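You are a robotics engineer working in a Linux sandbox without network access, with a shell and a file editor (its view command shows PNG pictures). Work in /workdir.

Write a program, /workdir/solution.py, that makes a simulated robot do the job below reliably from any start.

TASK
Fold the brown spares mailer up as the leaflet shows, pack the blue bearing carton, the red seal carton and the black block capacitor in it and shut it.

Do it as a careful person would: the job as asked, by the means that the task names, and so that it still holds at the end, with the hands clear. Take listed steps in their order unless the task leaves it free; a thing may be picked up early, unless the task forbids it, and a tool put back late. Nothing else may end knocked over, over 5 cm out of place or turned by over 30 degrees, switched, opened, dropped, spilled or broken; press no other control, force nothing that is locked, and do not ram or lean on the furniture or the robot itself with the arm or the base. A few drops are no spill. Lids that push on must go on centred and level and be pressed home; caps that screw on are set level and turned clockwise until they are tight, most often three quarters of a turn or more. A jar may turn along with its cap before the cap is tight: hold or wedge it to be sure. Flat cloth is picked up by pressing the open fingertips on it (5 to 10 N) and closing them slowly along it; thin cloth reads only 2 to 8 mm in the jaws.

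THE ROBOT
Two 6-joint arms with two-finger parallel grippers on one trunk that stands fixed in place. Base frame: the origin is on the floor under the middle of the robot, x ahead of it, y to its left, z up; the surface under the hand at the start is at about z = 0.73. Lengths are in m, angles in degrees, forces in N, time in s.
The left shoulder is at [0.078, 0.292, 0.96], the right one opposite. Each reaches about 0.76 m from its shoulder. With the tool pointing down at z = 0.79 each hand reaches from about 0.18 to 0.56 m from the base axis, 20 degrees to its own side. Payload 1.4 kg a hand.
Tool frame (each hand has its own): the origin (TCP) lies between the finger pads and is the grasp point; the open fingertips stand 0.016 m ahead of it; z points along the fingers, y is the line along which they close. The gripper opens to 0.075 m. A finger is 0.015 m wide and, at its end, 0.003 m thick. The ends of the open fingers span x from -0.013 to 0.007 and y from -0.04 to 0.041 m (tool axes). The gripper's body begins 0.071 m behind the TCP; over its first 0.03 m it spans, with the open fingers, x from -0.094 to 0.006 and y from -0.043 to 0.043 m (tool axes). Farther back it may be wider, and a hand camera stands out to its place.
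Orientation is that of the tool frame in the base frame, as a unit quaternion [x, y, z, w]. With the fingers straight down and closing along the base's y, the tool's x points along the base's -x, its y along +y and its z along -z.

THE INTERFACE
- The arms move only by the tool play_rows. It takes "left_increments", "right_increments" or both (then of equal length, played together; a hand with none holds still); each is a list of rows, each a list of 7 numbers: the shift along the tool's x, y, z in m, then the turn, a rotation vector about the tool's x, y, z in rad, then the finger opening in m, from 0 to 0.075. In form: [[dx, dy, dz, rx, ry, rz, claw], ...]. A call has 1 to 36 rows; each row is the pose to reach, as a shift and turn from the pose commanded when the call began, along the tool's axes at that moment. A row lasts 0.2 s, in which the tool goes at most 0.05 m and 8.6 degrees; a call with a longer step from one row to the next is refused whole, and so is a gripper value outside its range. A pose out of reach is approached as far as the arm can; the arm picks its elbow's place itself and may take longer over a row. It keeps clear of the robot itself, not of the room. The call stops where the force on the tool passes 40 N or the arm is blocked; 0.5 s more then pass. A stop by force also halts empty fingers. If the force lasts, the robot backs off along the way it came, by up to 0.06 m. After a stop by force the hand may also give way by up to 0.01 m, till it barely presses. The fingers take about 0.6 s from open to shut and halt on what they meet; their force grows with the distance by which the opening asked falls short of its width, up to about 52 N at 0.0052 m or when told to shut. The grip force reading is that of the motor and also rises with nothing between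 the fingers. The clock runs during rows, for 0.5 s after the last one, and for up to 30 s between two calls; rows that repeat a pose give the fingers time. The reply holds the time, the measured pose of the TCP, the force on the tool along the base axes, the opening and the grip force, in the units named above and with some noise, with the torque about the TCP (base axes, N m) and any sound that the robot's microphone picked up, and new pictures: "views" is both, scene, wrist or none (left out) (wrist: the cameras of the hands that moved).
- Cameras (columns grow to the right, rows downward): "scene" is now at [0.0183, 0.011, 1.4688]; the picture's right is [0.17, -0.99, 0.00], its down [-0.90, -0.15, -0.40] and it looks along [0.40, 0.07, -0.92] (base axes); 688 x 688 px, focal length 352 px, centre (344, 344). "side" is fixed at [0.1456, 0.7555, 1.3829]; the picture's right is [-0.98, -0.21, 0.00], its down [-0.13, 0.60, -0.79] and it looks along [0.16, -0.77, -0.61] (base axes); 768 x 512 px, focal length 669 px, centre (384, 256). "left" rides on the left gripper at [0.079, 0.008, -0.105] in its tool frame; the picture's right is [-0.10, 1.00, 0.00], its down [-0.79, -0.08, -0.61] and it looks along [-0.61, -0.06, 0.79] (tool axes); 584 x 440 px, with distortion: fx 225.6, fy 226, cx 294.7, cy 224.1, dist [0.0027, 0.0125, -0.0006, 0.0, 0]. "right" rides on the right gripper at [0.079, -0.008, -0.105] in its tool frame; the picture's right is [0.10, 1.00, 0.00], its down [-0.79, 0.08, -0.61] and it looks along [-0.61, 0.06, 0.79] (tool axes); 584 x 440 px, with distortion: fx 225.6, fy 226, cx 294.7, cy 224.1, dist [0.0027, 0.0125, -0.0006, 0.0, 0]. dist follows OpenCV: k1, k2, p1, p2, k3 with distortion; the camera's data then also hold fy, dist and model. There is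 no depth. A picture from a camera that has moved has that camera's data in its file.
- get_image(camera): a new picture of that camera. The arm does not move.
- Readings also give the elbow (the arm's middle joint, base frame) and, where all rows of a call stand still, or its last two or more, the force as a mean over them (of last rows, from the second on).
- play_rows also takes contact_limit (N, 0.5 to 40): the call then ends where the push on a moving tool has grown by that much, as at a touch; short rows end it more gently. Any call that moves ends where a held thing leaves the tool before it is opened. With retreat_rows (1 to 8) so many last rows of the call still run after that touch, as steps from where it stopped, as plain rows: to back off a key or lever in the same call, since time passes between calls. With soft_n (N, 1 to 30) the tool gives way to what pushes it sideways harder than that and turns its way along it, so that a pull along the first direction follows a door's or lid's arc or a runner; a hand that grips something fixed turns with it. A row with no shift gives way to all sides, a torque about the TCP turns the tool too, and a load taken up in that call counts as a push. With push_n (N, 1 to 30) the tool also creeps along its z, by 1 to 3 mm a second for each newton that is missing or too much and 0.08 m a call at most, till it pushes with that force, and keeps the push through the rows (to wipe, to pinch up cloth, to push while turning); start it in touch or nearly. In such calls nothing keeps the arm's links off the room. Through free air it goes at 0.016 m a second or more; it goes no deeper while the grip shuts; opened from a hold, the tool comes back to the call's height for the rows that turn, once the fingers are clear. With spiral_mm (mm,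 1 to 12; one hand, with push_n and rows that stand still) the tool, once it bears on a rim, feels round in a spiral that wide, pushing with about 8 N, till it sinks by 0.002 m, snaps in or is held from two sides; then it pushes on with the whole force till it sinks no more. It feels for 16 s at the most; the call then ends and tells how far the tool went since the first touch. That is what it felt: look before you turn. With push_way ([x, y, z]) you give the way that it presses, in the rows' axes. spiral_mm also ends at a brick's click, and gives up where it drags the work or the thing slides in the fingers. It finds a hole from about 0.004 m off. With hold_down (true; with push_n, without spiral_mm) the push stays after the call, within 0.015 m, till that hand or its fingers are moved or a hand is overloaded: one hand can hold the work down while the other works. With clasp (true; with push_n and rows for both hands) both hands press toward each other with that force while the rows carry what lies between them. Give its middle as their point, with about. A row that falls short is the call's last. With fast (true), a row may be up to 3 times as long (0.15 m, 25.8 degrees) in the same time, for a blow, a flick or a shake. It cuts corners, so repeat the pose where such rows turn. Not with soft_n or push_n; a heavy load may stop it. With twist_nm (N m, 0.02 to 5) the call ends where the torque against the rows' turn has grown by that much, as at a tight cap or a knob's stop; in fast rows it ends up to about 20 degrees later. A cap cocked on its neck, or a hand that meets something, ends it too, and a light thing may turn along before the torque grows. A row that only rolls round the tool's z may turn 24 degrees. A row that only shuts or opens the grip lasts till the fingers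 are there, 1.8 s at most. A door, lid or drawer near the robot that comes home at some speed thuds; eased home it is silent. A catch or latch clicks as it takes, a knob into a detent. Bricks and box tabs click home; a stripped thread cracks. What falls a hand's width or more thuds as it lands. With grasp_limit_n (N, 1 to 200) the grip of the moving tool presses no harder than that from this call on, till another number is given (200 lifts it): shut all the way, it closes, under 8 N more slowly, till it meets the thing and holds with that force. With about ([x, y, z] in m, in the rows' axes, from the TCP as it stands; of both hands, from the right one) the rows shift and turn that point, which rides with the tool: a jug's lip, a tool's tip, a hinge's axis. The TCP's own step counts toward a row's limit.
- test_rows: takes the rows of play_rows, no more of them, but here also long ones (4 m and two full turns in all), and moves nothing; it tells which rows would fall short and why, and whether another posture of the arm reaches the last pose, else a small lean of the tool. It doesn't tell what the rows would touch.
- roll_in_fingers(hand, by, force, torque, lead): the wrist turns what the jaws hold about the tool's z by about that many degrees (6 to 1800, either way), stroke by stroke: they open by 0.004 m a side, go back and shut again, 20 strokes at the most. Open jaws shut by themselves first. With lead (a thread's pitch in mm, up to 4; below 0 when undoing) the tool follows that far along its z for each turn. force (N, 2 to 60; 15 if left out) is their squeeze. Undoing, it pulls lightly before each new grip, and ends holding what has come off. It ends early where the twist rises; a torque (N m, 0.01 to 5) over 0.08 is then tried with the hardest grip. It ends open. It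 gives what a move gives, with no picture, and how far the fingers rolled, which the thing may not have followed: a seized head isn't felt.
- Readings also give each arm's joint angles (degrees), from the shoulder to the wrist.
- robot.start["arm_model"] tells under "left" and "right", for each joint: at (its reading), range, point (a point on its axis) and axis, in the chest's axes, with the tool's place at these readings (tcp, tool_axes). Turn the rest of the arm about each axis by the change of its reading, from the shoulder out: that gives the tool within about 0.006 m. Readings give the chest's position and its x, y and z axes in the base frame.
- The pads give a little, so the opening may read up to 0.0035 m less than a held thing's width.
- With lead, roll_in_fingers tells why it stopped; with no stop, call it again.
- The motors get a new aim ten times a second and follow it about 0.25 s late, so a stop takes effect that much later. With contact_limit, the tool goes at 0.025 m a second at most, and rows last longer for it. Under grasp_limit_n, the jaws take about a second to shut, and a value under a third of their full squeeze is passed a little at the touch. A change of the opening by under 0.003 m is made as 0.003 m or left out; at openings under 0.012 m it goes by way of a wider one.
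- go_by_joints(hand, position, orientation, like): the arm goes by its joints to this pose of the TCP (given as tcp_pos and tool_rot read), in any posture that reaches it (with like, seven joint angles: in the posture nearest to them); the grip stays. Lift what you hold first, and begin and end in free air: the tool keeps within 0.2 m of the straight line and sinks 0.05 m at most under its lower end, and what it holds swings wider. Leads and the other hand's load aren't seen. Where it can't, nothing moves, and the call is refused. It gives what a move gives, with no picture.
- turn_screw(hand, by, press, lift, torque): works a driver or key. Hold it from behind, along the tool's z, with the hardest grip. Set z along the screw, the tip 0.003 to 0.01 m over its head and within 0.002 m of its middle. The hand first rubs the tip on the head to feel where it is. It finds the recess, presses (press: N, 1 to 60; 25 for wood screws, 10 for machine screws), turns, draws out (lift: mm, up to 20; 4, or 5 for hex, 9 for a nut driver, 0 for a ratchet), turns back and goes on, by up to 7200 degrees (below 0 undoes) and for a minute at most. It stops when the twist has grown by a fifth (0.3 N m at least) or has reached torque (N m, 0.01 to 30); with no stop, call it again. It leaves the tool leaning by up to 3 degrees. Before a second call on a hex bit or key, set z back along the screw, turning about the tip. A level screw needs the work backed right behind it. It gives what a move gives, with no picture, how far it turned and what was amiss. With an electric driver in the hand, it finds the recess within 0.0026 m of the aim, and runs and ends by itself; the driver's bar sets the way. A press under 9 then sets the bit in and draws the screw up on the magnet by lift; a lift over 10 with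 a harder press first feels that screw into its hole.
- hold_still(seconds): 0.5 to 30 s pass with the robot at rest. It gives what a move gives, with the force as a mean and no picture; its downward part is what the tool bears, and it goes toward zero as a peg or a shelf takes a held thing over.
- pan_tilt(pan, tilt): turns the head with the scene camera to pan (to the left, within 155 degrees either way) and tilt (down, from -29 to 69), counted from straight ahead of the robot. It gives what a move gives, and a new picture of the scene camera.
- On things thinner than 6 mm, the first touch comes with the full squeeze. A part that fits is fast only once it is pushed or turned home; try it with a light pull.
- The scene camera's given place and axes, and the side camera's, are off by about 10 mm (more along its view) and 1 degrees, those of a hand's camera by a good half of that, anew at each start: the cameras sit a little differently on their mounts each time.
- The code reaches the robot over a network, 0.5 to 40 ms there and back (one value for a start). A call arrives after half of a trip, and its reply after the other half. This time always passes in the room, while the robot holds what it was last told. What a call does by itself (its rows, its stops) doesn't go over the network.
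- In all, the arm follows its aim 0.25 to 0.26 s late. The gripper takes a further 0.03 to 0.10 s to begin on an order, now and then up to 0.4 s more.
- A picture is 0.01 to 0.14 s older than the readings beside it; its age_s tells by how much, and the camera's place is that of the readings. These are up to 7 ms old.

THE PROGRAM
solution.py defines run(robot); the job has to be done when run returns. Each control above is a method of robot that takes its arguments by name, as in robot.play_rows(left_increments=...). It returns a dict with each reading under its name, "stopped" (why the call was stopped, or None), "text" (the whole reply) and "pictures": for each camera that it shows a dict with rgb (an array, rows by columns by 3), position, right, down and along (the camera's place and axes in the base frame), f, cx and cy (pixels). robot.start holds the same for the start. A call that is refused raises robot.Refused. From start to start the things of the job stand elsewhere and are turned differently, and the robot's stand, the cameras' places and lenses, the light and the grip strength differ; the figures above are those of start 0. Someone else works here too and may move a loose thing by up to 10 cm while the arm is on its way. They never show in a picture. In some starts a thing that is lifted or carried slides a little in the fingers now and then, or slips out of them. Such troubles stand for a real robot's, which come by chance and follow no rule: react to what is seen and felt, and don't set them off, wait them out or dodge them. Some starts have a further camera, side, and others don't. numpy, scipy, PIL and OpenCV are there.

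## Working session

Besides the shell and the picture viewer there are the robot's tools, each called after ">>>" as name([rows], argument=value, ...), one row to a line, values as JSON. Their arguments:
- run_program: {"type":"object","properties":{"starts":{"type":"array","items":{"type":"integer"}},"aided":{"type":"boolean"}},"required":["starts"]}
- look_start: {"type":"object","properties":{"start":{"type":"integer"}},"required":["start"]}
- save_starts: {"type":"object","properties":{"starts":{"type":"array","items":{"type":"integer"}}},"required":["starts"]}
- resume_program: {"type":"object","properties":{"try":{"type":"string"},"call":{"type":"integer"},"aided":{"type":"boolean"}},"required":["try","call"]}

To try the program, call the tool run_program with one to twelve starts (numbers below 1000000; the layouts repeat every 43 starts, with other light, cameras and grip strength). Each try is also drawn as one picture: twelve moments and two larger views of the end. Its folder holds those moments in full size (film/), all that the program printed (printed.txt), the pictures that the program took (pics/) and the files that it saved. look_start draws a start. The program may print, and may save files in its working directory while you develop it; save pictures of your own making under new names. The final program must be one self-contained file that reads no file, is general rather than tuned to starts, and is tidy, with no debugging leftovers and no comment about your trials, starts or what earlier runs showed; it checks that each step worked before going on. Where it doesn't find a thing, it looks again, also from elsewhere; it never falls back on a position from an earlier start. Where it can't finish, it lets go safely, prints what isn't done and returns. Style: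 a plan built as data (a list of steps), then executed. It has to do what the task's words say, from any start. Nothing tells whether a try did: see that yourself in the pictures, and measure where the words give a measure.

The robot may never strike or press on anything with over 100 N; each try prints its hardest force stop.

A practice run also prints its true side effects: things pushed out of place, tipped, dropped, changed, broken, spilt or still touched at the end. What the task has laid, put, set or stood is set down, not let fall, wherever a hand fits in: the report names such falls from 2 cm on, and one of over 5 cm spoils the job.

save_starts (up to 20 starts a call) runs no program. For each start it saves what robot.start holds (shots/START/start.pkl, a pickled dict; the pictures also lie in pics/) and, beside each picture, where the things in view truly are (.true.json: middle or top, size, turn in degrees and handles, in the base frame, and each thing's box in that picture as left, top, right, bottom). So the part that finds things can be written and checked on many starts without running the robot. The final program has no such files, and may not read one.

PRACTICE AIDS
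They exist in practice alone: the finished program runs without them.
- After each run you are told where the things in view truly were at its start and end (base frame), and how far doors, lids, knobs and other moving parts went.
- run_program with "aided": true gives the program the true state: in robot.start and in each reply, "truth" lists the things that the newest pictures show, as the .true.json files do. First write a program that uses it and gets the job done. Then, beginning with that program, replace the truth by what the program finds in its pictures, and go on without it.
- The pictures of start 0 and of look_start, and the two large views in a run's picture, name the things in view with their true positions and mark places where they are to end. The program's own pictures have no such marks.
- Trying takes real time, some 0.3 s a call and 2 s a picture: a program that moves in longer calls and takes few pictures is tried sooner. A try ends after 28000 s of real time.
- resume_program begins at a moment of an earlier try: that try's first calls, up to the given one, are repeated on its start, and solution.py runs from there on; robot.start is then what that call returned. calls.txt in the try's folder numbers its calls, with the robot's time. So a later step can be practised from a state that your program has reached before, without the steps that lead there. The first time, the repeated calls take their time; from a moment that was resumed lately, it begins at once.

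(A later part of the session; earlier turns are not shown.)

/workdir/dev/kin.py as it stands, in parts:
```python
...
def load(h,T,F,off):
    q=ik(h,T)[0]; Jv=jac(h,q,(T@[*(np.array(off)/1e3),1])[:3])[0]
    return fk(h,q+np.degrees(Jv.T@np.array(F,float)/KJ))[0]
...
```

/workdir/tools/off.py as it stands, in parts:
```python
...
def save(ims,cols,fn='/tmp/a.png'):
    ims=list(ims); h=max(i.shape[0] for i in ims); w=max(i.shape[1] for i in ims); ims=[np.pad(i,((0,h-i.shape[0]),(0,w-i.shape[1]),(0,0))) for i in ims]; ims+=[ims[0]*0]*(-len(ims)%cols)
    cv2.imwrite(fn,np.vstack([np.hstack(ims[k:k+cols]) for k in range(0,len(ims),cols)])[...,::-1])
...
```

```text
truly, at the start (base frame, m): brown spares mailer middle [0.405, -0.095, 0.731], turned -55.0 degrees; blue bearing carton middle [0.616, 0.19, 0.738], turned 74.0 degrees; brown spares mailer inside top [0.408, -0.093, 0.733], turned -55.0 degrees; red seal carton middle [0.418, 0.234, 0.74], turned 129.0 degrees; black block capacitor middle [0.382, -0.359, 0.739], turned -150.0 degrees; brown spares mailer front wall middle [0.337, -0.142, 0.731], turned to 0.0 degrees (shut 90.0, open 0.0); brown spares mailer left inner wall middle [0.294, 0.064, 0.731], turned to -0.0 degrees (shut 90.0, open 0.0); brown spares mailer left wall top middle [0.314, 0.036, 0.731], turned to -0.0 degrees (shut 90.0, open 0.0); brown spares mailer left outer wall middle [0.333, 0.008, 0.731], turned to -0.0 degrees (shut 90.0, open 0.0); brown spares mailer right front ear middle [0.402, -0.234, 0.731], turned to -0.0 degrees (shut 90.0, open 0.0); brown spares mailer left back ear middle [0.408, 0.044, 0.731], turned to 0.0 degrees (shut 90.0, open 0.0); brown spares mailer right outer wall middle [0.476, -0.198, 0.731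], turned to -0.0 degrees (shut 90.0, open 0.0); brown spares mailer left front ear middle [0.274, -0.049, 0.731], turned to -0.0 degrees (shut 90.0, open 0.0); brown spares mailer right wall top middle [0.496, -0.226, 0.731], turned to -0.0 degrees (shut 90.0, open 0.0); brown spares mailer back wall middle [0.473, -0.047, 0.731], turned to -0.0 degrees (shut 90.0, open 0.0); brown spares mailer left lid wing middle [0.48, 0.085, 0.731], turned to 0.0 degrees (shut 90.0, open 0.0)
truly, at the end (base frame, m): brown spares mailer middle [0.367, -0.004, 0.731], turned -90.0 degrees; blue bearing carton middle [0.365, 0.042, 0.741], turned 88.0 degrees; brown spares mailer inside top [0.371, -0.003, 0.733], turned -90.0 degrees; black block capacitor middle [0.369, -0.049, 0.742], turned 180.0 degrees; brown spares mailer right wall top middle [0.368, -0.094, 0.795], turned to 79.3 degrees (shut 90.0, open 0.0); brown spares mailer left wall top middle [0.367, 0.087, 0.795], turned to 79.6 degrees (shut 90.0, open 0.0); brown spares mailer left front ear middle [0.337, 0.086, 0.762], turned to 89.5 degrees (shut 90.0, open 0.0); brown spares mailer right outer wall middle [0.368, -0.097, 0.763], turned to 89.7 degrees (shut 90.0, open 0.0); brown spares mailer right inner wall middle [0.368, -0.09, 0.765], turned to 100.0 degrees (shut 90.0, open 0.0); brown spares mailer left outer wall middle [0.367, 0.09, 0.763], turned to 89.6 degrees (shut 90.0, open 0.0); brown spares mailer right lid wing middle [0.369, -0.08, 0.77], turned to 103.2 degrees (shut 90.0, open 0.0); brown spares mailer left inner wall middle [0.367, 0.083, 0.765], turned to 99.7 degrees (shut 90.0, open 0.0); brown spares mailer left lid wing middle [0.368, 0.075, 0.769], turned to 98.8 degrees (shut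 90.0, open 0.0); large former block middle [0.37, 0.44, 0.736], turned -8.0 degrees; brown spares mailer left back ear middle [0.395, 0.087, 0.761], turned to 89.5 degrees (shut 90.0, open 0.0); brown spares mailer lid middle [0.367, -0.004, 0.792], turned to 91.4 degrees (shut 90.0, open 0.0)
truly, parts that move: brown spares mailer front wall turns from 90 (shut) to 0 (open) degrees: 0 at the start, -27.2 to 90.5 on the way, 89.2 at the end; brown spares mailer left inner wall turns from 90 (shut) to 0 (open) degrees: -0 at the start, -0 to 110.6 on the way, 99.7 at the end; brown spares mailer left wall top turns from 90 (shut) to 0 (open) degrees: -0 at the start, -0.1 to 98.2 on the way, 79.6 at the end; brown spares mailer left outer wall turns from 90 (shut) to 0 (open) degrees: -0 at the start, -4.3 to 90.4 on the way, 89.6 at the end; brown spares mailer right front ear turns from 90 (shut) to 0 (open) degrees: -0 at the start, -0 to 172 on the way, 89.5 at the end; brown spares mailer left back ear turns from 90 (shut) to 0 (open) degrees: 0 at the start, -0.1 to 169.1 on the way, 89.5 at the end; brown spares mailer right outer wall turns from 90 (shut) to 0 (open) degrees: -0 at the start, -0 to 90.4 on the way, 89.7 at the end; brown spares mailer left front ear turns from 90 (shut) to 0 (open) degrees: -0 at the start, -0 to 172 on the way, 89.5 at the end
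The mailer is folded, packed and shut.

start 262: the program ran to its end; ended at 744 s after 536 calls; force stops 0; side effects: none; picture: runs/124_start262/film.png
truly, at the start (base frame, m): brown spares mailer middle [0.472, 0.034, 0.731], turned 43.0 degrees; blue bearing carton middle [0.61, 0.291, 0.738], turned 53.0 degrees; brown spares mailer inside top [0.469, 0.037, 0.733], turned 43.0 degrees; red seal carton middle [0.694, 0.228, 0.74], turned 86.0 degrees; black block capacitor middle [0.423, -0.204, 0.739], turned 60.0 degrees; brown spares mailer tuck flap middle [0.308, 0.213, 0.731], turned to -0.0 degrees (shut 90.0, open 0.0); brown spares mailer lid middle [0.361, 0.155, 0.731], turned to -0.0 degrees (shut 90.0, open 0.0); brown spares mailer right lid wing middle [0.438, 0.226, 0.731], turned to 0.0 degrees (shut 90.0, open 0.0); brown spares mailer left lid wing middle [0.284, 0.084, 0.731], turned to -0.0 degrees (shut 90.0, open 0.0); brown spares mailer back wall middle [0.416, 0.095, 0.731], turned to -0.0 degrees (shut 90.0, open 0.0); brown spares mailer left inner wall middle [0.329, -0.097, 0.731], turned to -0.0 degrees (shut 90.0, open 0.0); brown spares mailer right back ear middle [0.5, 0.17, 0.731], turned to 0.0 degrees (shut 90.0, open 0.0); brown spares mailer left wall top middle [0.354, -0.074, 0.731], turned to -0.0 degrees (shut 90.0, open 0.0); brown spares mailer left outer wall middle [0.38, -0.05, 0.731], turned to -0.0 degrees (shut 90.0, open 0.0); brown spares mailer left back ear middle [0.334, 0.018, 0.731], turned to 0.0 degrees (shut 90.0, open 0.0); brown spares mailer left front ear middle [0.444, -0.102, 0.731], turned to -0.0 degrees (shut 90.0, open 0.0)
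truly, at the end (base frame, m): brown spares mailer middle [0.379, 0.004, 0.731], turned -87.0 degrees; blue bearing carton middle [0.376, 0.049, 0.741], turned 92.0 degrees; brown spares mailer inside top [0.383, 0.005, 0.733], turned -87.0 degrees; red seal carton middle [0.376, 0.006, 0.743], turned 89.0 degrees; black block capacitor middle [0.387, -0.043, 0.742], turned 4.0 degrees; brown spares mailer right wall top middle [0.384, -0.086, 0.795], turned to 81.2 degrees (shut 90.0, open 0.0); brown spares mailer left wall top middle [0.374, 0.094, 0.795], turned to 80.6 degrees (shut 90.0, open 0.0); brown spares mailer right front ear middle [0.355, -0.087, 0.762], turned to 89.5 degrees (shut 90.0, open 0.0); brown spares mailer left front ear middle [0.344, 0.093, 0.762], turned to 89.5 degrees (shut 90.0, open 0.0); brown spares mailer right outer wall middle [0.384, -0.089, 0.763], turned to 89.6 degrees (shut 90.0, open 0.0); brown spares mailer right inner wall middle [0.384, -0.082, 0.765], turned to 98.0 degrees (shut 90.0, open 0.0); brown spares mailer left outer wall middle [0.373, 0.098, 0.763], turned to 89.6 degrees (shut 90.0, open 0.0); brown spares mailer right lid wing middle [0.385, -0.072, 0.77], turned to 103.2 degrees (shut 90.0, open 0.0); brown spares mailer left inner wall middle [0.374, 0.091, 0.765], turned to 98.6 degrees (shut 90.0, open 0.0); brown spares mailer left lid wing middle [0.376, 0.083, 0.77], turned to 99.1 degrees (shut 90.0, open 0.0); brown spares mailer right back ear middle [0.412, -0.084, 0.761], turned to 89.5 degrees (shut 90.0, open 0.0)
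truly, parts that move: brown spares mailer tuck flap turns from 90 (shut) to 0 (open) degrees: -0 at the start, -0 to 159 on the way, 88.1 at the end; brown spares mailer lid turns from 90 (shut) to 0 (open) degrees: -0 at the start, -0.9 to 91.4 on the way, 91.4 at the end; brown spares mailer right lid wing turns from 90 (shut) to 0 (open) degrees: 0 at the start, 0 to 172 on the way, 103.2 at the end; brown spares mailer left lid wing turns from 90 (shut) to 0 (open) degrees: -0 at the start, -1.3 to 172 on the way, 99.1 at the end; brown spares mailer back wall turns from 90 (shut) to 0 (open) degrees: -0 at the start, -0 to 138.7 on the way, 91.2 at the end; brown spares mailer left inner wall turns from 90 (shut) to 0 (open) degrees: -0 at the start, -0 to 111 on the way, 98.6 at the end; brown spares mailer right back ear turns from 90 (shut) to 0 (open) degrees: 0 at the start, 0 to 169.4 on the way, 89.5 at the end; brown spares mailer left wall top turns from 90 (shut) to 0 (open) degrees: -0 at the start, -0.1 to 98.1 on the way, 80.6 at the end
pack the black block capacitor: the black block capacitor lies where the hand cannot take it
pack the black block capacitor: the black block capacitor lies where the hand cannot take it
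The mailer is folded, packed and shut.
```

```bash
cd /workdir && cmp solution.py /tmp/final_v1.py && echo same && wc solution.py && ls runs | grep '^124' && ls runs/124_start262 && for s in 252 253 254 256 257 258 259 260 261 262; do echo "== $s"; cat runs/124_start$s/printed.txt | tail -15; done
```

```text
same
 1983 12368 98711 solution.py
124_start251
124_start252
124_start253
124_start254
124_start255
124_start256
124_start257
124_start258
124_start259
124_start260
124_start261
124_start262
calls.txt
film
film.png
pics
printed.txt
solution.py
== 252
pack the red seal carton: the red seal carton slipped out
The mailer is folded, packed and shut.
== 253
The mailer is folded, packed and shut.
== 254
raise the front wall: the front wall's edge slipped from the fingers
The mailer is folded, packed and shut.
== 256
The mailer is folded, packed and shut.
== 257
pack the red seal carton: the hand missed the red seal carton
The mailer is folded, packed and shut.
== 258
The mailer is folded, packed and shut.
== 259
The mailer is folded, packed and shut.
== 260
The mailer is folded, packed and shut.
== 261
The mailer is folded, packed and shut.
== 262
pack the black block capacitor: the black block capacitor lies where the hand cannot take it
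pack the black block capacitor: the black block capacitor lies where the hand cannot take it
The mailer is folded, packed and shut.
```

View /workdir/runs/124_start262/film.png

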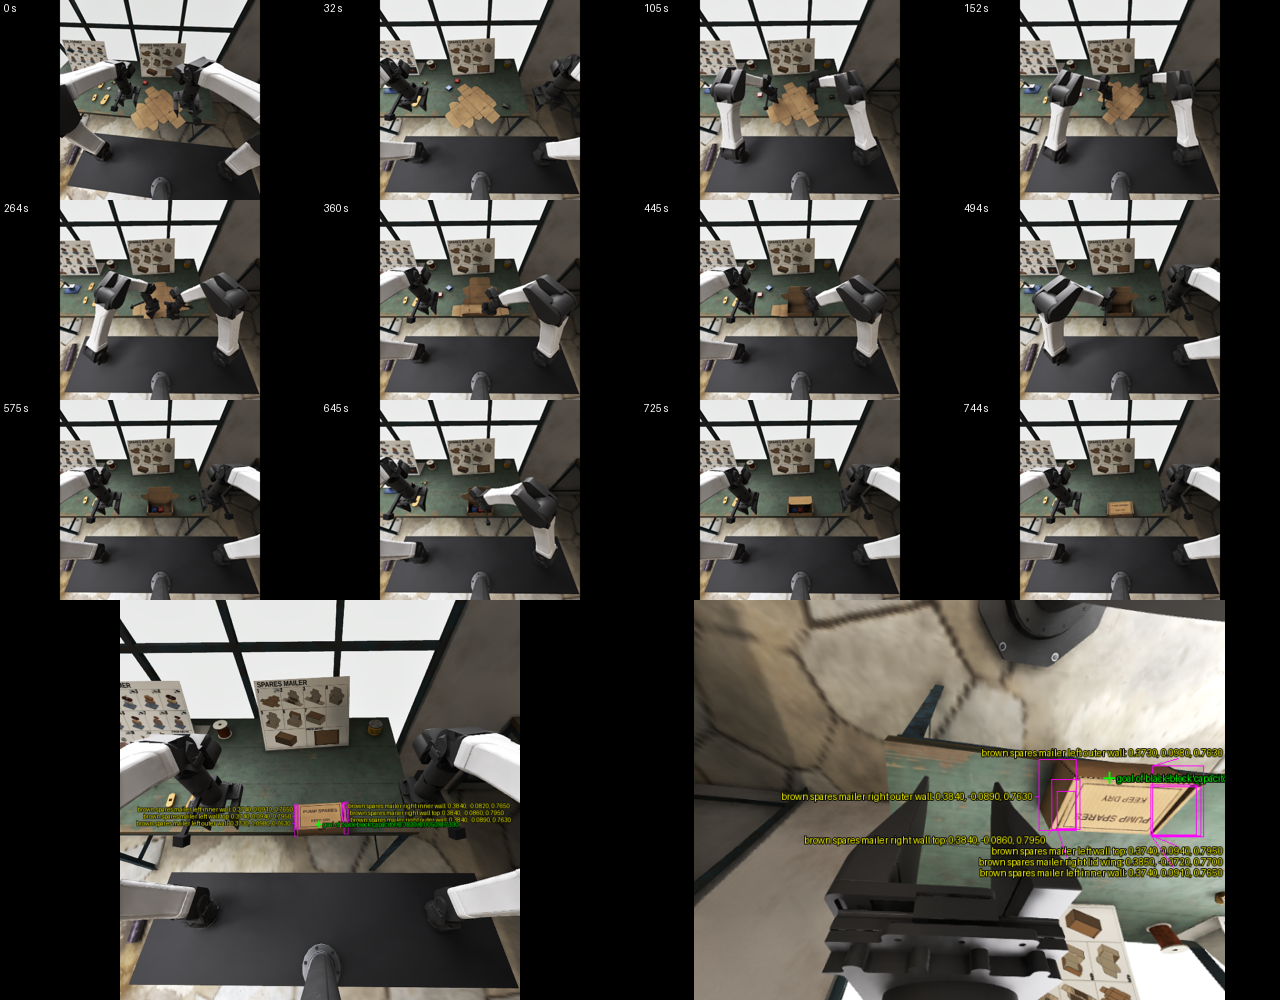

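View /workdir/runs/124_start253/film.png

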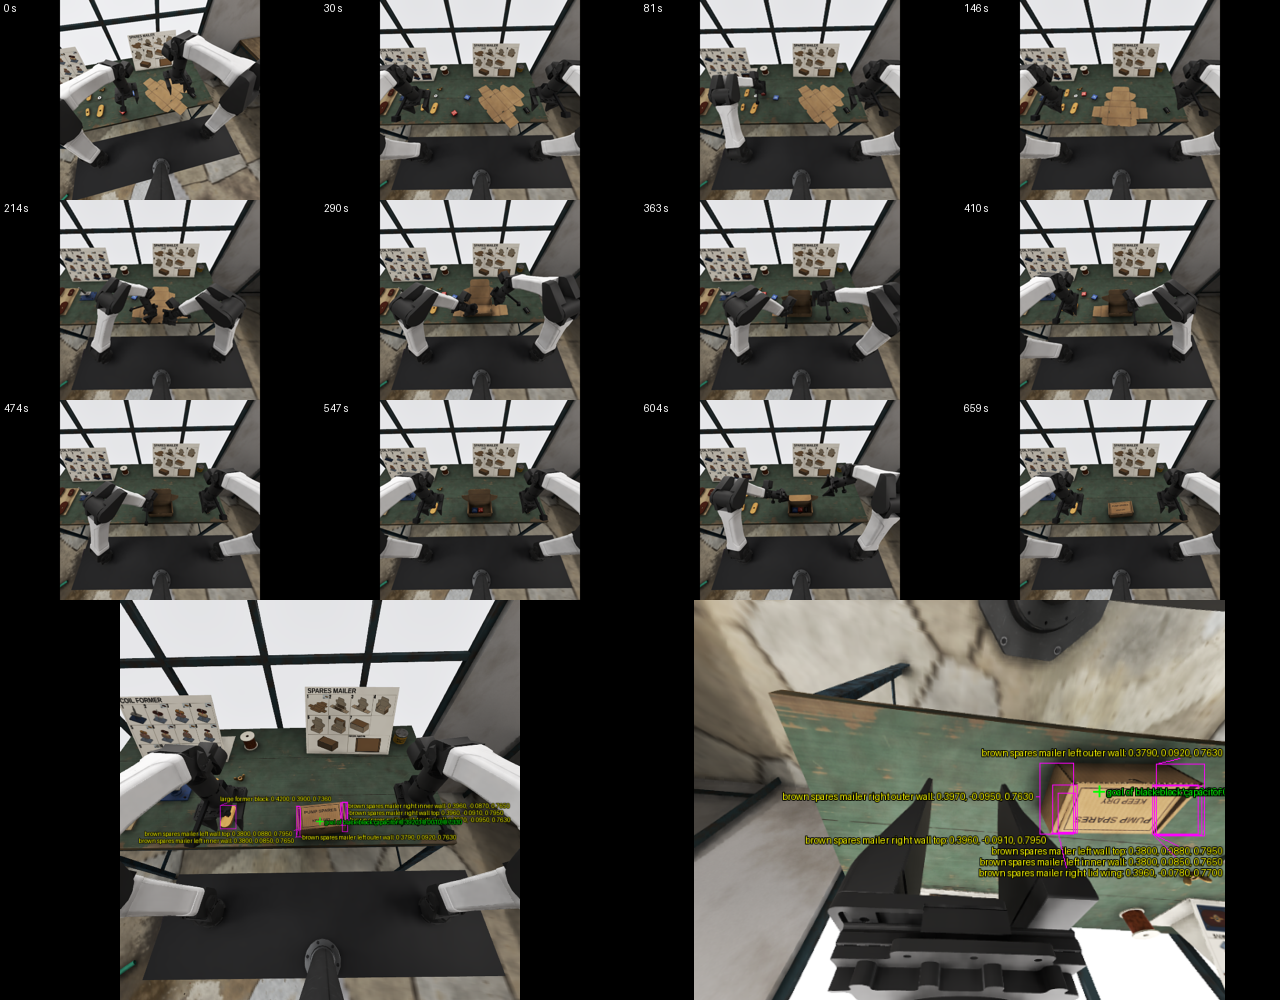

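```bash
cd /workdir && ls runs/124_start253/pics | grep png | tail -40 | tr '\n' ' '; echo; ls runs/124_start253/film; grep -n "def " solution.py | sed -n 1,200p | awk -F'def ' '{print $2}' | cut -d'(' -f1 | tr '\n' ' '; echo; sed -n '/^def plan/,$p' solution.py | head -120; tail -90 solution.py
```

```text
337_scene.png 338_left.png 339_right.png 386_scene.png 387_left.png 388_right.png 391_scene.png 392_left.png 393_right.png 397_scene.png 398_left.png 399_right.png 401_left.png 403_left.png 417_left.png 419_scene.png 420_left.png 421_right.png 423_left.png 437_left.png 439_scene.png 440_left.png 441_right.png 443_right.png 458_right.png 461_scene.png 462_left.png 463_right.png 467_scene.png 468_left.png 469_right.png 482_scene.png 483_left.png 484_right.png 513_scene.png 514_left.png 515_right.png 524_scene.png 525_left.png 526_right.png 
00_0s.png
01_30s.png
02_81s.png
03_146s.png
04_214s.png
05_290s.png
06_363s.png
07_410s.png
08_474s.png
09_547s.png
10_604s.png
11_659s.png
sind cosd atan2d wrap unit cross turn turn_of rx ry rz pose shift about nudge nudge_of between apply on_bench yaw_of axes placed leaning __init__ gap hit block drum shoulder joints_for arm_at way spare loaded finger_part arm_solids link __init__ oblong make_panels unfold place panel_pose spot effort __init__ project rays holds colours hidden plan cardness benchness rise hue first_panel __init__ points responses search gauss_newton __init__ misses weigh cover locate place __init__ cells mask distance read match mean best whole_bench footprint shadow greenest guess_hues measure_hues find_blank silhouette shapes follow sight_blank __init__ footprint match find_near sight find search greyness blueness redness expect sag __init__ true_tool tool_to_ask camera add solve misses weigh __init__ call reading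 tool aim opening squeeze force completed rows anchor short play move view ready aside raised walls apart __init__ at go settle both close press views free free_way withdraw recover let_go find_blank calibrate find_parts survey span obstacles grips handy take carry room ways_aside takeable move_aside goal drag_path drag_ways best_drag abreast drag onward find_flat square_blank locate see_box dither pinch astride land grip_edge pry lift_off hover raise_front wall_grip take_front keep_front leave_front slide swung crease_back pin fold_back_ear hand stroke fold_front_ear stroke ear_grip ears_grip erect_back join_ears arc flap jaws clear_wing lift_flap roll_side mark hold_anew seat_tab 
        point = spot("lid", {"back": 90, "lid": lid}, (side * 15, LID_END, 0)) - (depth - above) * rx(lid - half) @ UP
        return self.at(side, point, rx(tilt) @ leaning(side, 10, 0, 90), -press * UP), opening

    def on_lid(self, side, lid, up, tilt, opening, press):
        """The hand with its back finger on the lid."""
        point = spot("lid", {"back": 90, "lid": lid}, (side * 15, LID_HINGE + up, -CARD / 2))
        return self.at(side, point, rx(tilt) @ leaning(side, 10, 0, 90), -press * UP, (0, -side * (opening / 2 + 1.5), 16)), opening

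    def shut(self, side):
        """Leads the lid down with the tuck flap bent in behind the front wall, and presses it home."""
        lid, tuck = self.angles["lid"] + self.angles["back"] - 90, self.angles["tuck"]
        self.go(side, (self.at(side, (side * 130, 0, 215), leaning(side, 10, 0, 90)), 60),
                raised(self.ridge(side, lid, tuck, 0, 18)[0], 25), self.ridge(side, lid, tuck, -2, 18))
        self.go(side, *(self.ridge(side, *row, press=press) for *row, press in
                        ((35, tuck + 4, -3, 2), (45, 102, 5, 2), (50, 118, 13, 2), (58, 120, 22, 3), (66, 120, 28, 3))), speed=50)
        rows = ((70, 66, 12, 52, 3), (75, 66, 2, 70, 4), (82, 68, 0, OPEN, 4), (90, 72, 0, OPEN, 6))
        self.go(side, *(self.on_lid(side, *row) for row in rows), speed=45)
        self.go(side, self.on_lid(side, 90, 72, 0, OPEN, 16), speed=20, dwell=3)
        rest = self.on_lid(side, 90, 72, 0, OPEN, 0)[0]
        gap = (self.arms.tool(side) - rest)[2, 3]
        self.go(side, rest, raised(rest, 60), ready(side))
        self.angles.update({"lid": 90, "tuck": 85, ("wing", LEFT): 100, ("wing", RIGHT): 100})
        self.see_box({"lid": 4}, doubts=[{"lid": lid, "tuck": tuck} for lid in (30, 45, 60) for tuck in (80, 40, 0)], trust=0)
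        expect(gap < 3 and self.angles["lid"] > 72, "the lid does not stay shut")


# ---------------------------------------------------------------- the plan

PLAN = [
    ("find the blank", Job.find_blank),
    ("learn the hands' and cameras' errors", Job.calibrate),
    ("find the parts", Job.survey),
    *((f"move the {part.name} aside", Job.move_aside, part) for part in PARTS),
    ("square the blank", Job.square_blank),
    ("raise the front wall", Job.raise_front),
    ("hold the front wall", Job.take_front, LEFT),
    ("raise the back wall", Job.crease_back),
    ("fold the right back ear", Job.fold_back_ear, RIGHT),
    ("fold the right front ear", Job.fold_front_ear, RIGHT),
    ("change hands", Job.take_front, RIGHT),
    ("fold the left back ear", Job.fold_back_ear, LEFT),
    ("fold the left front ear", Job.fold_front_ear, LEFT),
    ("join the left ears", Job.join_ears, LEFT),
    ("roll the right side wall", Job.roll_side, RIGHT),
    ("roll the left side wall", Job.roll_side, LEFT),
    ("let the box go", Job.let_wall, LEFT),
    *((f"pack the {part.name}", Job.pack, part) for part in PARTS),
    ("hold the lid", Job.clamp_lid, LEFT),
    ("fold the tuck flap", Job.fold_tuck, RIGHT),
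    ("fold the right wing", Job.fold_wing, RIGHT),
    ("let the lid go", Job.unclamp_lid, LEFT),
    ("fold the left wing", Job.fold_wing, LEFT),
    ("crease the lid", Job.crease_lid),
    ("shut the lid", Job.shut, LEFT),
]
TRIES = {step[0]: 9 if step[1] in (Job.move_aside, Job.pack) else 4 for step in PLAN}
BACK_TO = {"crease the lid": "hold the lid"}
TROUBLES = (Failed, ValueError, IndexError, QhullError, cv2.error)


def succeeds(job, name, action, *arguments):
    try:
        action(job, *arguments)
    except TROUBLES as failure:
        print(f"{name}: {failure}")
        return False
    return True


def execute(job, number=0):
    """Goes through the plan, trying again where a step fails.  Returns the names of the steps not done."""
    names, failures = [step[0] for step in PLAN], Counter()
    while number < len(PLAN):
        name = names[number]
        job.attempt = failures[name]
        if succeeds(job, *PLAN[number]):
            number += 1
            continue
        failures[name] += 1
        if failures[name] == TRIES[name]:
            succeeds(job, "let go", Job.let_go)
            break
        succeeds(job, "back off", Job.recover)
        number = names.index(BACK_TO.get(name, name))
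    return names[number:]


def run(robot):
    undone = execute(Job(robot))
    print("Not done: " + "; ".join(undone) if undone else "The mailer is folded, packed and shut.")
```

```bash
cd /workdir && cat > /tmp/mont.py <<'EOF'
import glob, os, re, json, numpy as np
from PIL import Image, ImageDraw
rows=[]
W=300
sheet=Image.new('RGB',(W*6, 4*230),'black')
for i,s in enumerate(range(251,263)):
    fs=sorted(glob.glob(f'runs/124_start{s}/pics/*_scene.png'), key=lambda p:int(os.path.basename(p).split('_')[0]))
    def crop(p):
        j=json.load(open(p[:-4]+'.json'))
        im=Image.open(p).convert('RGB')
        pos=np.array(j['position']); r=np.array(j['right']); d=np.array(j['down']); a=np.array(j['along'])
        v=np.array([0.39,0.0,0.77])-pos
        u=j['cx']+j['f']*v@r/(v@a); w=j['cy']+j['f']*v@d/(v@a)
        c=im.crop((int(u-65),int(w-55),int(u+65),int(w+45))).resize((W,230),Image.LANCZOS)
        return c
    # last scene picture with the lid still up: 4th from the end
    a=crop(fs[-4]); b=crop(fs[-1])
    a=Image.fromarray((255*(np.asarray(a)/255.)**0.6).astype('uint8'))
    for k,c in enumerate((a,b)):
        ImageDraw.Draw(c).text((4,4),f'{s}',fill='yellow')
        sheet.paste(c,((i%3*2+k)*W,i//3*230))
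sheet.save('/tmp/mont124.png')
EOF
python3 /tmp/mont.py
```

```text
(no output)
```

View /tmp/mont124.png

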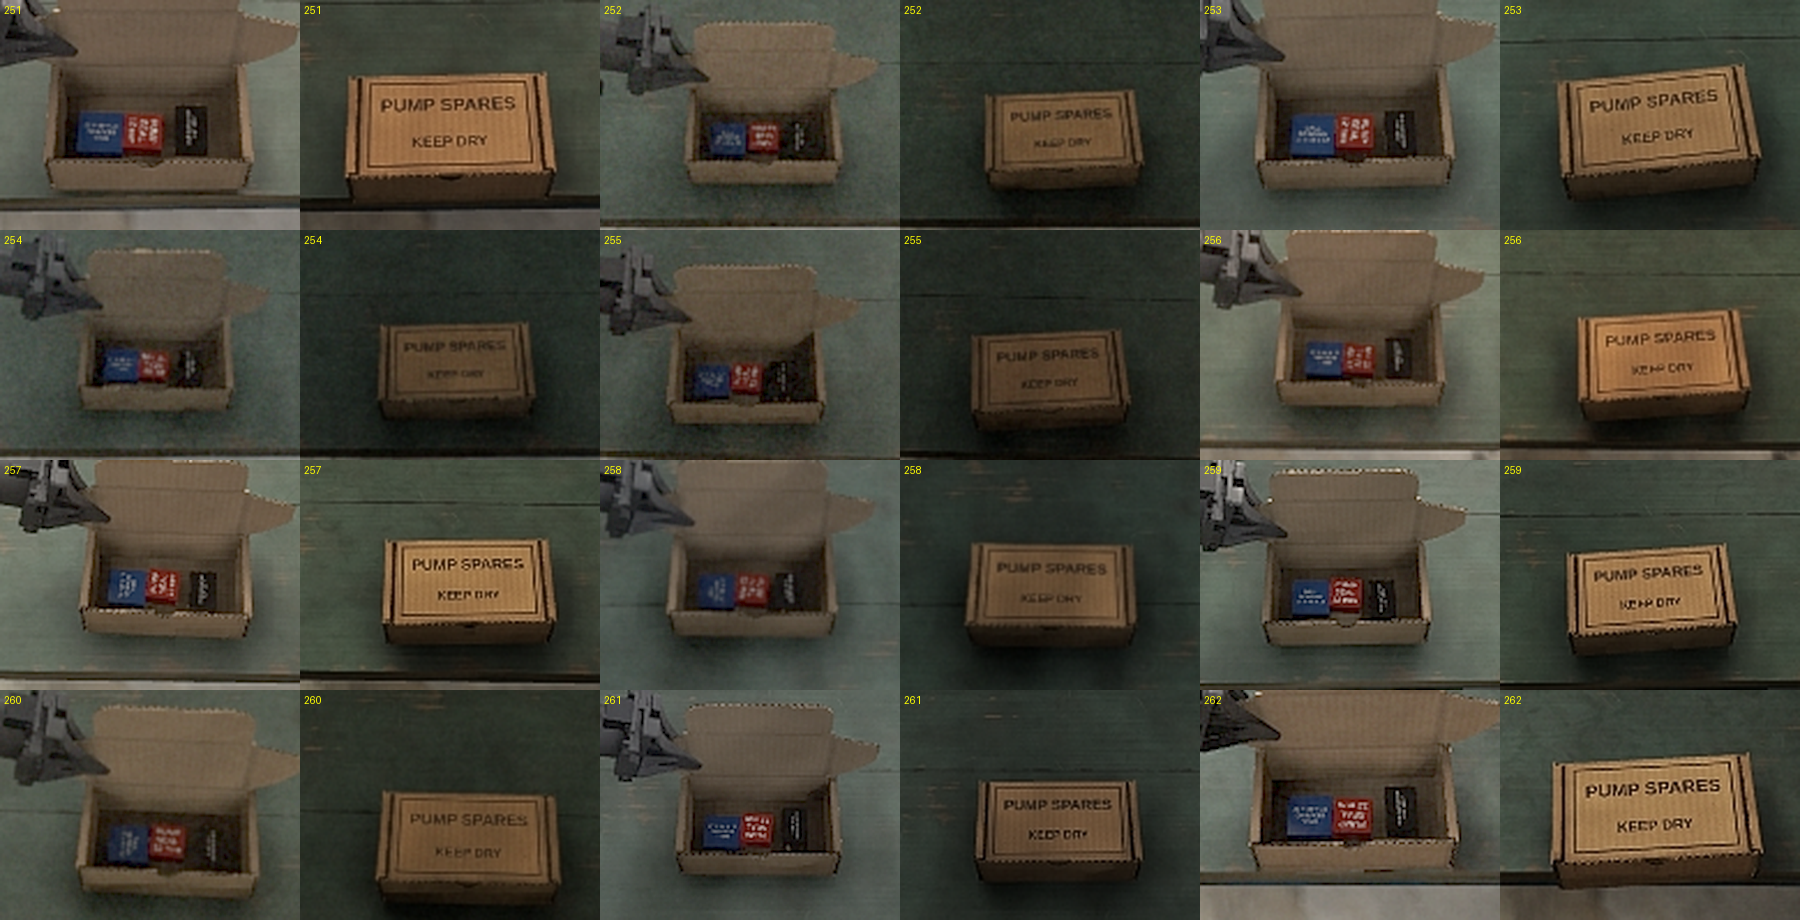

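```bash
cd /workdir && head -5 runs/124_start259/calls.txt; for s in 258 259 260; do echo == $s; grep -n -i -E "stop|force" runs/124_start$s/calls.txt | head; done; echo; grep -n "cannot take" solution.py; sed -n '/def grips/,/def room/p' solution.py; sed -n '/def pack/,/def clamp_lid/p' solution.py; ls runs/124_start262/pics | grep png | tail -50 | tr '\n' ' '
```

```text
1 2.0 s play_rows
2 3.1 s pan_tilt
3 3.1 s get_image
4 4.5 s get_image
5 4.6 s get_image
== 258
== 259
== 260

1170:            expect(width, f"the {part.name} lies where the hand cannot take it")
    def grips(self, part, place, any_way=False):
        """The ways in which the part's hand can take it, as a pose in the part's frame and a width, the easiest
        first.  To be packed, it must be taken squarely across its first size with the hand at the packing tilt."""
        side, things = part.side, self.obstacles(part) + ([] if any_way else walls(WORK, OPEN_BOX))
        for askew, tilt in product((0, 12, -12), GRIP_TILTS) if any_way else [(0, PACK_TILT)]:
            grips = [(placed((0, 0, 2.5 + 6.5 * abs(sind(tilt))), rz(yaw + askew) @ rx(tilt) @ leaning(side)),
                      part.size[yaw // 90 % 2])
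                     for yaw in range(0, 360, 90 if any_way else part.period)]
            for grip, width in sorted(grips, key=lambda pair: apart(ready(side), place @ pair[0])[1]):
                if self.free_way(side, [place @ grip, raised(place @ grip, 70), ready(side)], width + SLACK, things):
                    yield grip, width

    def handy(self, part, place):
        return next(self.grips(part, place), None) is not None

    def take(self, part, any_way=False):
        """Picks a part up, looking for it from just above or, where glare hides it, from afar.  Returns the grip."""
        side, confirmed = part.side, False
        for _ in range(4):
            place = self.places[part]
            grip, width = next(self.grips(part, place, any_way), (None, 0))
            expect(width, f"the {part.name} lies where the hand cannot take it")
            self.go(side, (raised(place @ grip, 70), width + SLACK), dwell=2)
            seen = part.sight(*self.views([side]), place)
            if seen is None and confirmed:
                break
            if seen is None:
                self.go(side, ready(side))
                self.find_parts([part])
                confirmed = apart(place, self.places[part])[0] < 10
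                continue
            turned = wrap(yaw_of(seen) - yaw_of(place), part.period)
            self.places[part] = on_bench(*seen[:2, 3], yaw_of(place) + turned)
            if apart(place, seen)[0] < 15 and abs(turned) < 12:
                break
        else:
            raise Failed(f"the {part.name} is not where it was seen")
        T = self.places[part] @ grip
        self.settle(side, raised(T, 32), width + SLACK)
        down = self.go(side, raised(self.arms.aim(side), -32), speed=25, contact_limit=6, may_stop=True)
        opening = self.close(side, GENTLE) if down or self.arms.tool(side)[2, 3] < T[2, 3] + 4 else 0
        if not any(-4 < opening - size < 4 + 3 * any_way for size in (width, part.size[2])):
            self.go(side, width + SLACK)
            self.go(side, raised(T, 70))
            raise Failed(f"the hand missed the {part.name}")
        return grip

    def carry(self, part, *waypoints, **options):
        opening = self.arms.opening(part.side)
        done = self.go(part.side, *waypoints, may_stop=True, laden=True, **options)
        expect((done or "contact_limit" in options) and self.arms.opening(part.side) > opening - 7, f"the {part.name} slipped out")
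        return done

    def room(self, part):
    def pack(self, part):
        """Puts a part into the box, unless it has fallen in, and sees that it lies clear of the lid's flaps."""
        self.square_box()
        place = self.sight_inside(part) if self.attempt else None
        if place is None:
            if self.attempt:
                self.find_parts([part])
            self.put_in(part)
            place = self.sight_inside(part)
        expect(place is not None, f"the {part.name} is not to be seen in the box")
        corners = part.footprint(place)[:, :2]
        if not ((corners > (-73, -44)) & (corners < (71, 70))).all() and self.attempt < 6:
            self.draw_inside(part, place)
            raise Failed(f"the {part.name} lay in the way of the lid's flaps")
        del self.places[part]

    # ---- the lid

    def vee(self, side, out, ahead, opening, up, lean=75, lid=0, force=(0, 0, 0)):
        """The hand reaching in from the side astride the lid, its front finger `out` beyond the wing's crease,
        `ahead` before the lid and `up` from the lid's crease."""
        point = spot("lid", {"back": 90, "lid": lid}, (side * (LID_HALF + out), LID_HINGE + up, ahead))
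        return self.at(side, point, rx(max(lid, 3)) @ leaning(side, lean, 0, 90), force, (0, side * opening / 2, 16)), opening

    def stroke(self, side, marks, away):
        """Pushes a flap along marks (pose, opening, force) and goes away.  The hand makes up for its lag, and the
        other one, which holds the lid, braces itself against the push."""
        held, aim, lag = self.arms.tool(-side), self.arms.aim(-side), np.zeros(3)
        for T, opening, force in marks + marks[-1:]:
            force = self.frame[:3, :3] @ force * (1 + 0.2 * self.attempt)
            for _ in range(3):
                self.arms.move({side: [(shift(*lag) @ loaded(side, T, force), opening)],
                                -side: [loaded(-side, aim, -force, apply(inv(held) @ T, TIP))]}, speed=80, may_stop=True)
                miss = apply(self.arms.tool(-side) @ inv(held) @ T, TIP) - apply(self.arms.tool(side), TIP)
                lag = np.clip(lag + 0.7 * miss, -30, 30)
                if miss @ unit(force) < 4:
                    break
        self.arms.move({side: away, -side: [aim]}, speed=70)

    def clamp_lid(self, side):
399_scene.png 400_left.png 401_right.png 405_scene.png 406_left.png 407_right.png 409_left.png 422_left.png 424_scene.png 425_left.png 426_right.png 428_left.png 440_left.png 443_scene.png 444_left.png 445_right.png 447_right.png 453_scene.png 454_left.png 455_right.png 457_right.png 460_scene.png 461_left.png 462_right.png 464_right.png 470_scene.png 471_left.png 472_right.png 474_right.png 477_scene.png 478_left.png 479_right.png 481_right.png 490_right.png 505_right.png 507_scene.png 508_left.png 509_right.png 513_scene.png 514_left.png 515_right.png 529_scene.png 530_left.png 531_right.png 560_scene.png 561_left.png 562_right.png 571_scene.png 572_left.png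 573_right.png 
```

```bash
cd /workdir && python3 - <<'EOF'
from PIL import Image, ImageDraw
import numpy as np
names=['443_scene','447_right','453_scene','457_right','460_scene','464_right','470_scene','474_right','477_scene','481_right','490_right','505_right']
sheet=Image.new('RGB',(4*440,3*330))
for i,n in enumerate(names):
    im=Image.open(f'runs/124_start262/pics/{n}.png').convert('RGB')
    if 'scene' in n: im=im.crop((290,230,560,432))
    im=im.resize((440,330),Image.LANCZOS)
    im=Image.fromarray((255*(np.asarray(im)/255.)**0.7).astype('uint8'))
    ImageDraw.Draw(im).text((4,4),n,fill='yellow')
    sheet.paste(im,(i%4*440,i//4*330))
sheet.save('/tmp/m262.png')
EOF
sed -n '/def put_in/,/def pack/p' solution.py; sed -n '/def sight_inside/,/def put_in/p' solution.py | head -30; sed -n '/def find_parts/,/def span/p' solution.py; sed -n 443,492p runs/124_start262/calls.txt | tr '\n' ';'
```

```text
    def put_in(self, part):
        """Sets a part down on the box's floor, which the hand feels while it still holds the part."""
        side = part.side
        if not self.handy(part, self.places[part]):
            self.move_aside(part)
        grip = self.take(part)
        R = ry(part.lean) @ rx(PACK_TILT) @ leaning(side)
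        height = CARD + grip[2, 3] + 16 * grip[2, 2] + part.size[0] / 2 * sind(abs(part.lean))
        entry, slot = part.slots

        def way(*points):
            return [self.at(side, point, R) for point in points]

        self.carry(part, *self.way_to_box(part, grip, *way((side * 215, -17, 88))), *way((entry, -17, 88), (entry, -5, 58)))
        if self.carry(part, *way((entry, 0, 45), (entry, 0, height + 5), (slot, 0, height + 5)), speed=25, contact_limit=9):
            self.carry(part, *way((slot, 0, height - 1)), speed=20, contact_limit=4)
        self.go(side, self.arms.opening(side) + 5)
        self.go(side, *way((slot, -2, 50), (slot, -12, 80), (slot, -45, 110)))

    def sight_inside(self, part):
        """Where a hand's camera, looking straight down, sees a part in the box: a pose in the mailer's frame, or None."""
        side = part.side
        before = self.at(side, (side * 110, -70, 150), leaning(side, 0, 0, 70))
        self.go(side, (before, OPEN), self.at(side, (-side * 15, -32, 110), leaning(side, -4, 0, 90)), dwell=2)
        view, = self.views([side])
        self.go(side, before, ready(side))
        colours, shown = view.plan(apply(self.frame, np.mgrid[-80:81:4, -48:49:4, 0:1].T[0]))
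        view.card = np.median(hue(colours[shown]), axis=0)
        score, place = part.find_near(view, self.frame, 75, 2, 0.8 * (part is BLACK))
        place = inv(self.frame) @ place
        return place if score > 0.08 and (np.abs(place[:2, 3]) < (78, 46)).all() else None

    def draw_inside(self, part, place):
        """Draws a part along the box's floor to its slot, with the fingertips on its top."""
        side = part.side

        def touch(point, z, force=None):
            return self.at(side, (*point, z), rx(PACK_TILT + point[1] / 2) @ leaning(side), force)

        start = np.clip(place[:2, 3], (-56, -20), (56, 14))
        end = start + (part.slots[1], 0) - place[:2, 3]
        self.go(side, (touch((side * 110, -45), 130), 14), touch((start[0], -25), 95), touch(start, 58))
        self.go(side, touch(start, 12), speed=25, contact_limit=5, may_stop=True)
        top = apply(self.arms.tool(side), TIP)[2] - BENCH
        self.go(side, touch(start, top, -4 * UP), speed=25, dwell=1)
        self.go(side, touch(end, top, (*2.5 * unit(end - start), -4)), speed=25, dwell=2, may_stop=True)
        self.go(side, self.arms.tool(side), touch(end, 58), touch((end[0], -25), 95), touch((side * 110, -45), 130), ready(side))

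    def pack(self, part):
    def sight_inside(self, part):
        """Where a hand's camera, looking straight down, sees a part in the box: a pose in the mailer's frame, or None."""
        side = part.side
        before = self.at(side, (side * 110, -70, 150), leaning(side, 0, 0, 70))
        self.go(side, (before, OPEN), self.at(side, (-side * 15, -32, 110), leaning(side, -4, 0, 90)), dwell=2)
        view, = self.views([side])
        self.go(side, before, ready(side))
        colours, shown = view.plan(apply(self.frame, np.mgrid[-80:81:4, -48:49:4, 0:1].T[0]))
        view.card = np.median(hue(colours[shown]), axis=0)
        score, place = part.find_near(view, self.frame, 75, 2, 0.8 * (part is BLACK))
        place = inv(self.frame) @ place
        return place if score > 0.08 and (np.abs(place[:2, 3]) < (78, 46)).all() else None

    def draw_inside(self, part, place):
        """Draws a part along the box's floor to its slot, with the fingertips on its top."""
        side = part.side

        def touch(point, z, force=None):
            return self.at(side, (*point, z), rx(PACK_TILT + point[1] / 2) @ leaning(side), force)

        start = np.clip(place[:2, 3], (-56, -20), (56, 14))
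        end = start + (part.slots[1], 0) - place[:2, 3]
        self.go(side, (touch((side * 110, -45), 130), 14), touch((start[0], -25), 95), touch(start, 58))
        self.go(side, touch(start, 12), speed=25, contact_limit=5, may_stop=True)
        top = apply(self.arms.tool(side), TIP)[2] - BENCH
        self.go(side, touch(start, top, -4 * UP), speed=25, dwell=1)
        self.go(side, touch(end, top, (*2.5 * unit(end - start), -4)), speed=25, dwell=2, may_stop=True)
        self.go(side, self.arms.tool(side), touch(end, 58), touch((end[0], -25), 95), touch((side * 110, -45), 130), ready(side))

    def pack(self, part):
    def find_parts(self, parts):
        """Finds parts anywhere on the bench, from other postures if need be.  Returns the views."""
        found, taken = dict.fromkeys(parts, (0, None)), []
        for (x, y, z), enough in LOOKOUTS:
            self.both(lambda side: [placed((x, -y * side, z), DOWN)], dwell=2)
            views = self.views()
            taken += views
            found.update({part: max(best, part.search(views), key=lambda pair: pair[0])
                          for part, best in found.items() if best[0] < enough})
            missing = [part for part, (score, _) in found.items() if score < enough]
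            if not missing:
                self.places.update({part: place for part, (_, place) in found.items()})
                return taken
        raise Failed(f"the {missing[0].name} is not to be seen")

    def survey(self):
        """Finds the parts and maps the bench top."""
        plan, views = self.plan, self.find_parts(PARTS)
        bare = np.any([(view.benchness(colours) > 0.75) & shown for view in views
                       for colours, shown in [view.plan(plan.grid)]], axis=0)
        bare = cv2.medianBlur(bare.astype(np.uint8), 3)
        _, labels, stats, _ = cv2.connectedComponentsWithStats(cv2.morphologyEx(bare, cv2.MORPH_OPEN, np.ones((3, 3))))
        points = plan.grid[(labels > 0) & (stats[labels, cv2.CC_STAT_AREA] * plan.step ** 2 > 2e4)][:, :2]
        expect(len(points), "the bench is not to be seen")
        ours = plan.mask(footprint(self.frame) + [part.footprint(T) for part, T in self.places.items()], 15)
        self.top = plan.mask([points[ConvexHull(points).vertices]])
        self.clear = self.top & (ours | (bare > 0))

    def span(self):
443 607.9 s get_image;444 607.9 s get_image;445 612.8 s play_rows;446 612.8 s get_image;447 614.7 s play_rows;448 616.6 s play_rows;449 619.7 s play_rows;450 622.0 s play_rows;451 623.1 s play_rows;452 624.1 s play_rows;453 627.0 s play_rows;454 630.9 s play_rows;455 630.9 s get_image;456 632.9 s play_rows;457 633.8 s play_rows;458 634.8 s play_rows;459 636.7 s play_rows;460 639.6 s play_rows;461 645.0 s play_rows;462 647.9 s play_rows;463 649.1 s play_rows;464 649.9 s go_by_joints;465 650.6 s go_by_joints;466 651.5 s play_rows;467 653.3 s play_rows;468 657.5 s play_rows;469 657.5 s get_image;470 661.0 s play_rows;471 661.3 s get_image;472 661.3 s get_image;473 661.4 s get_image;474 666.9 s play_rows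;475 667.8 s play_rows;476 668.8 s play_rows;477 668.8 s get_image;478 668.9 s get_image;479 668.9 s get_image;480 673.7 s play_rows;481 674.7 s play_rows;482 675.4 s play_rows;483 676.3 s play_rows;484 677.0 s play_rows;485 678.0 s play_rows;486 678.7 s play_rows;487 679.7 s play_rows;488 680.6 s play_rows;489 681.5 s play_rows;490 682.7 s play_rows;491 683.5 s play_rows;492 687.0 s play_rows;
```

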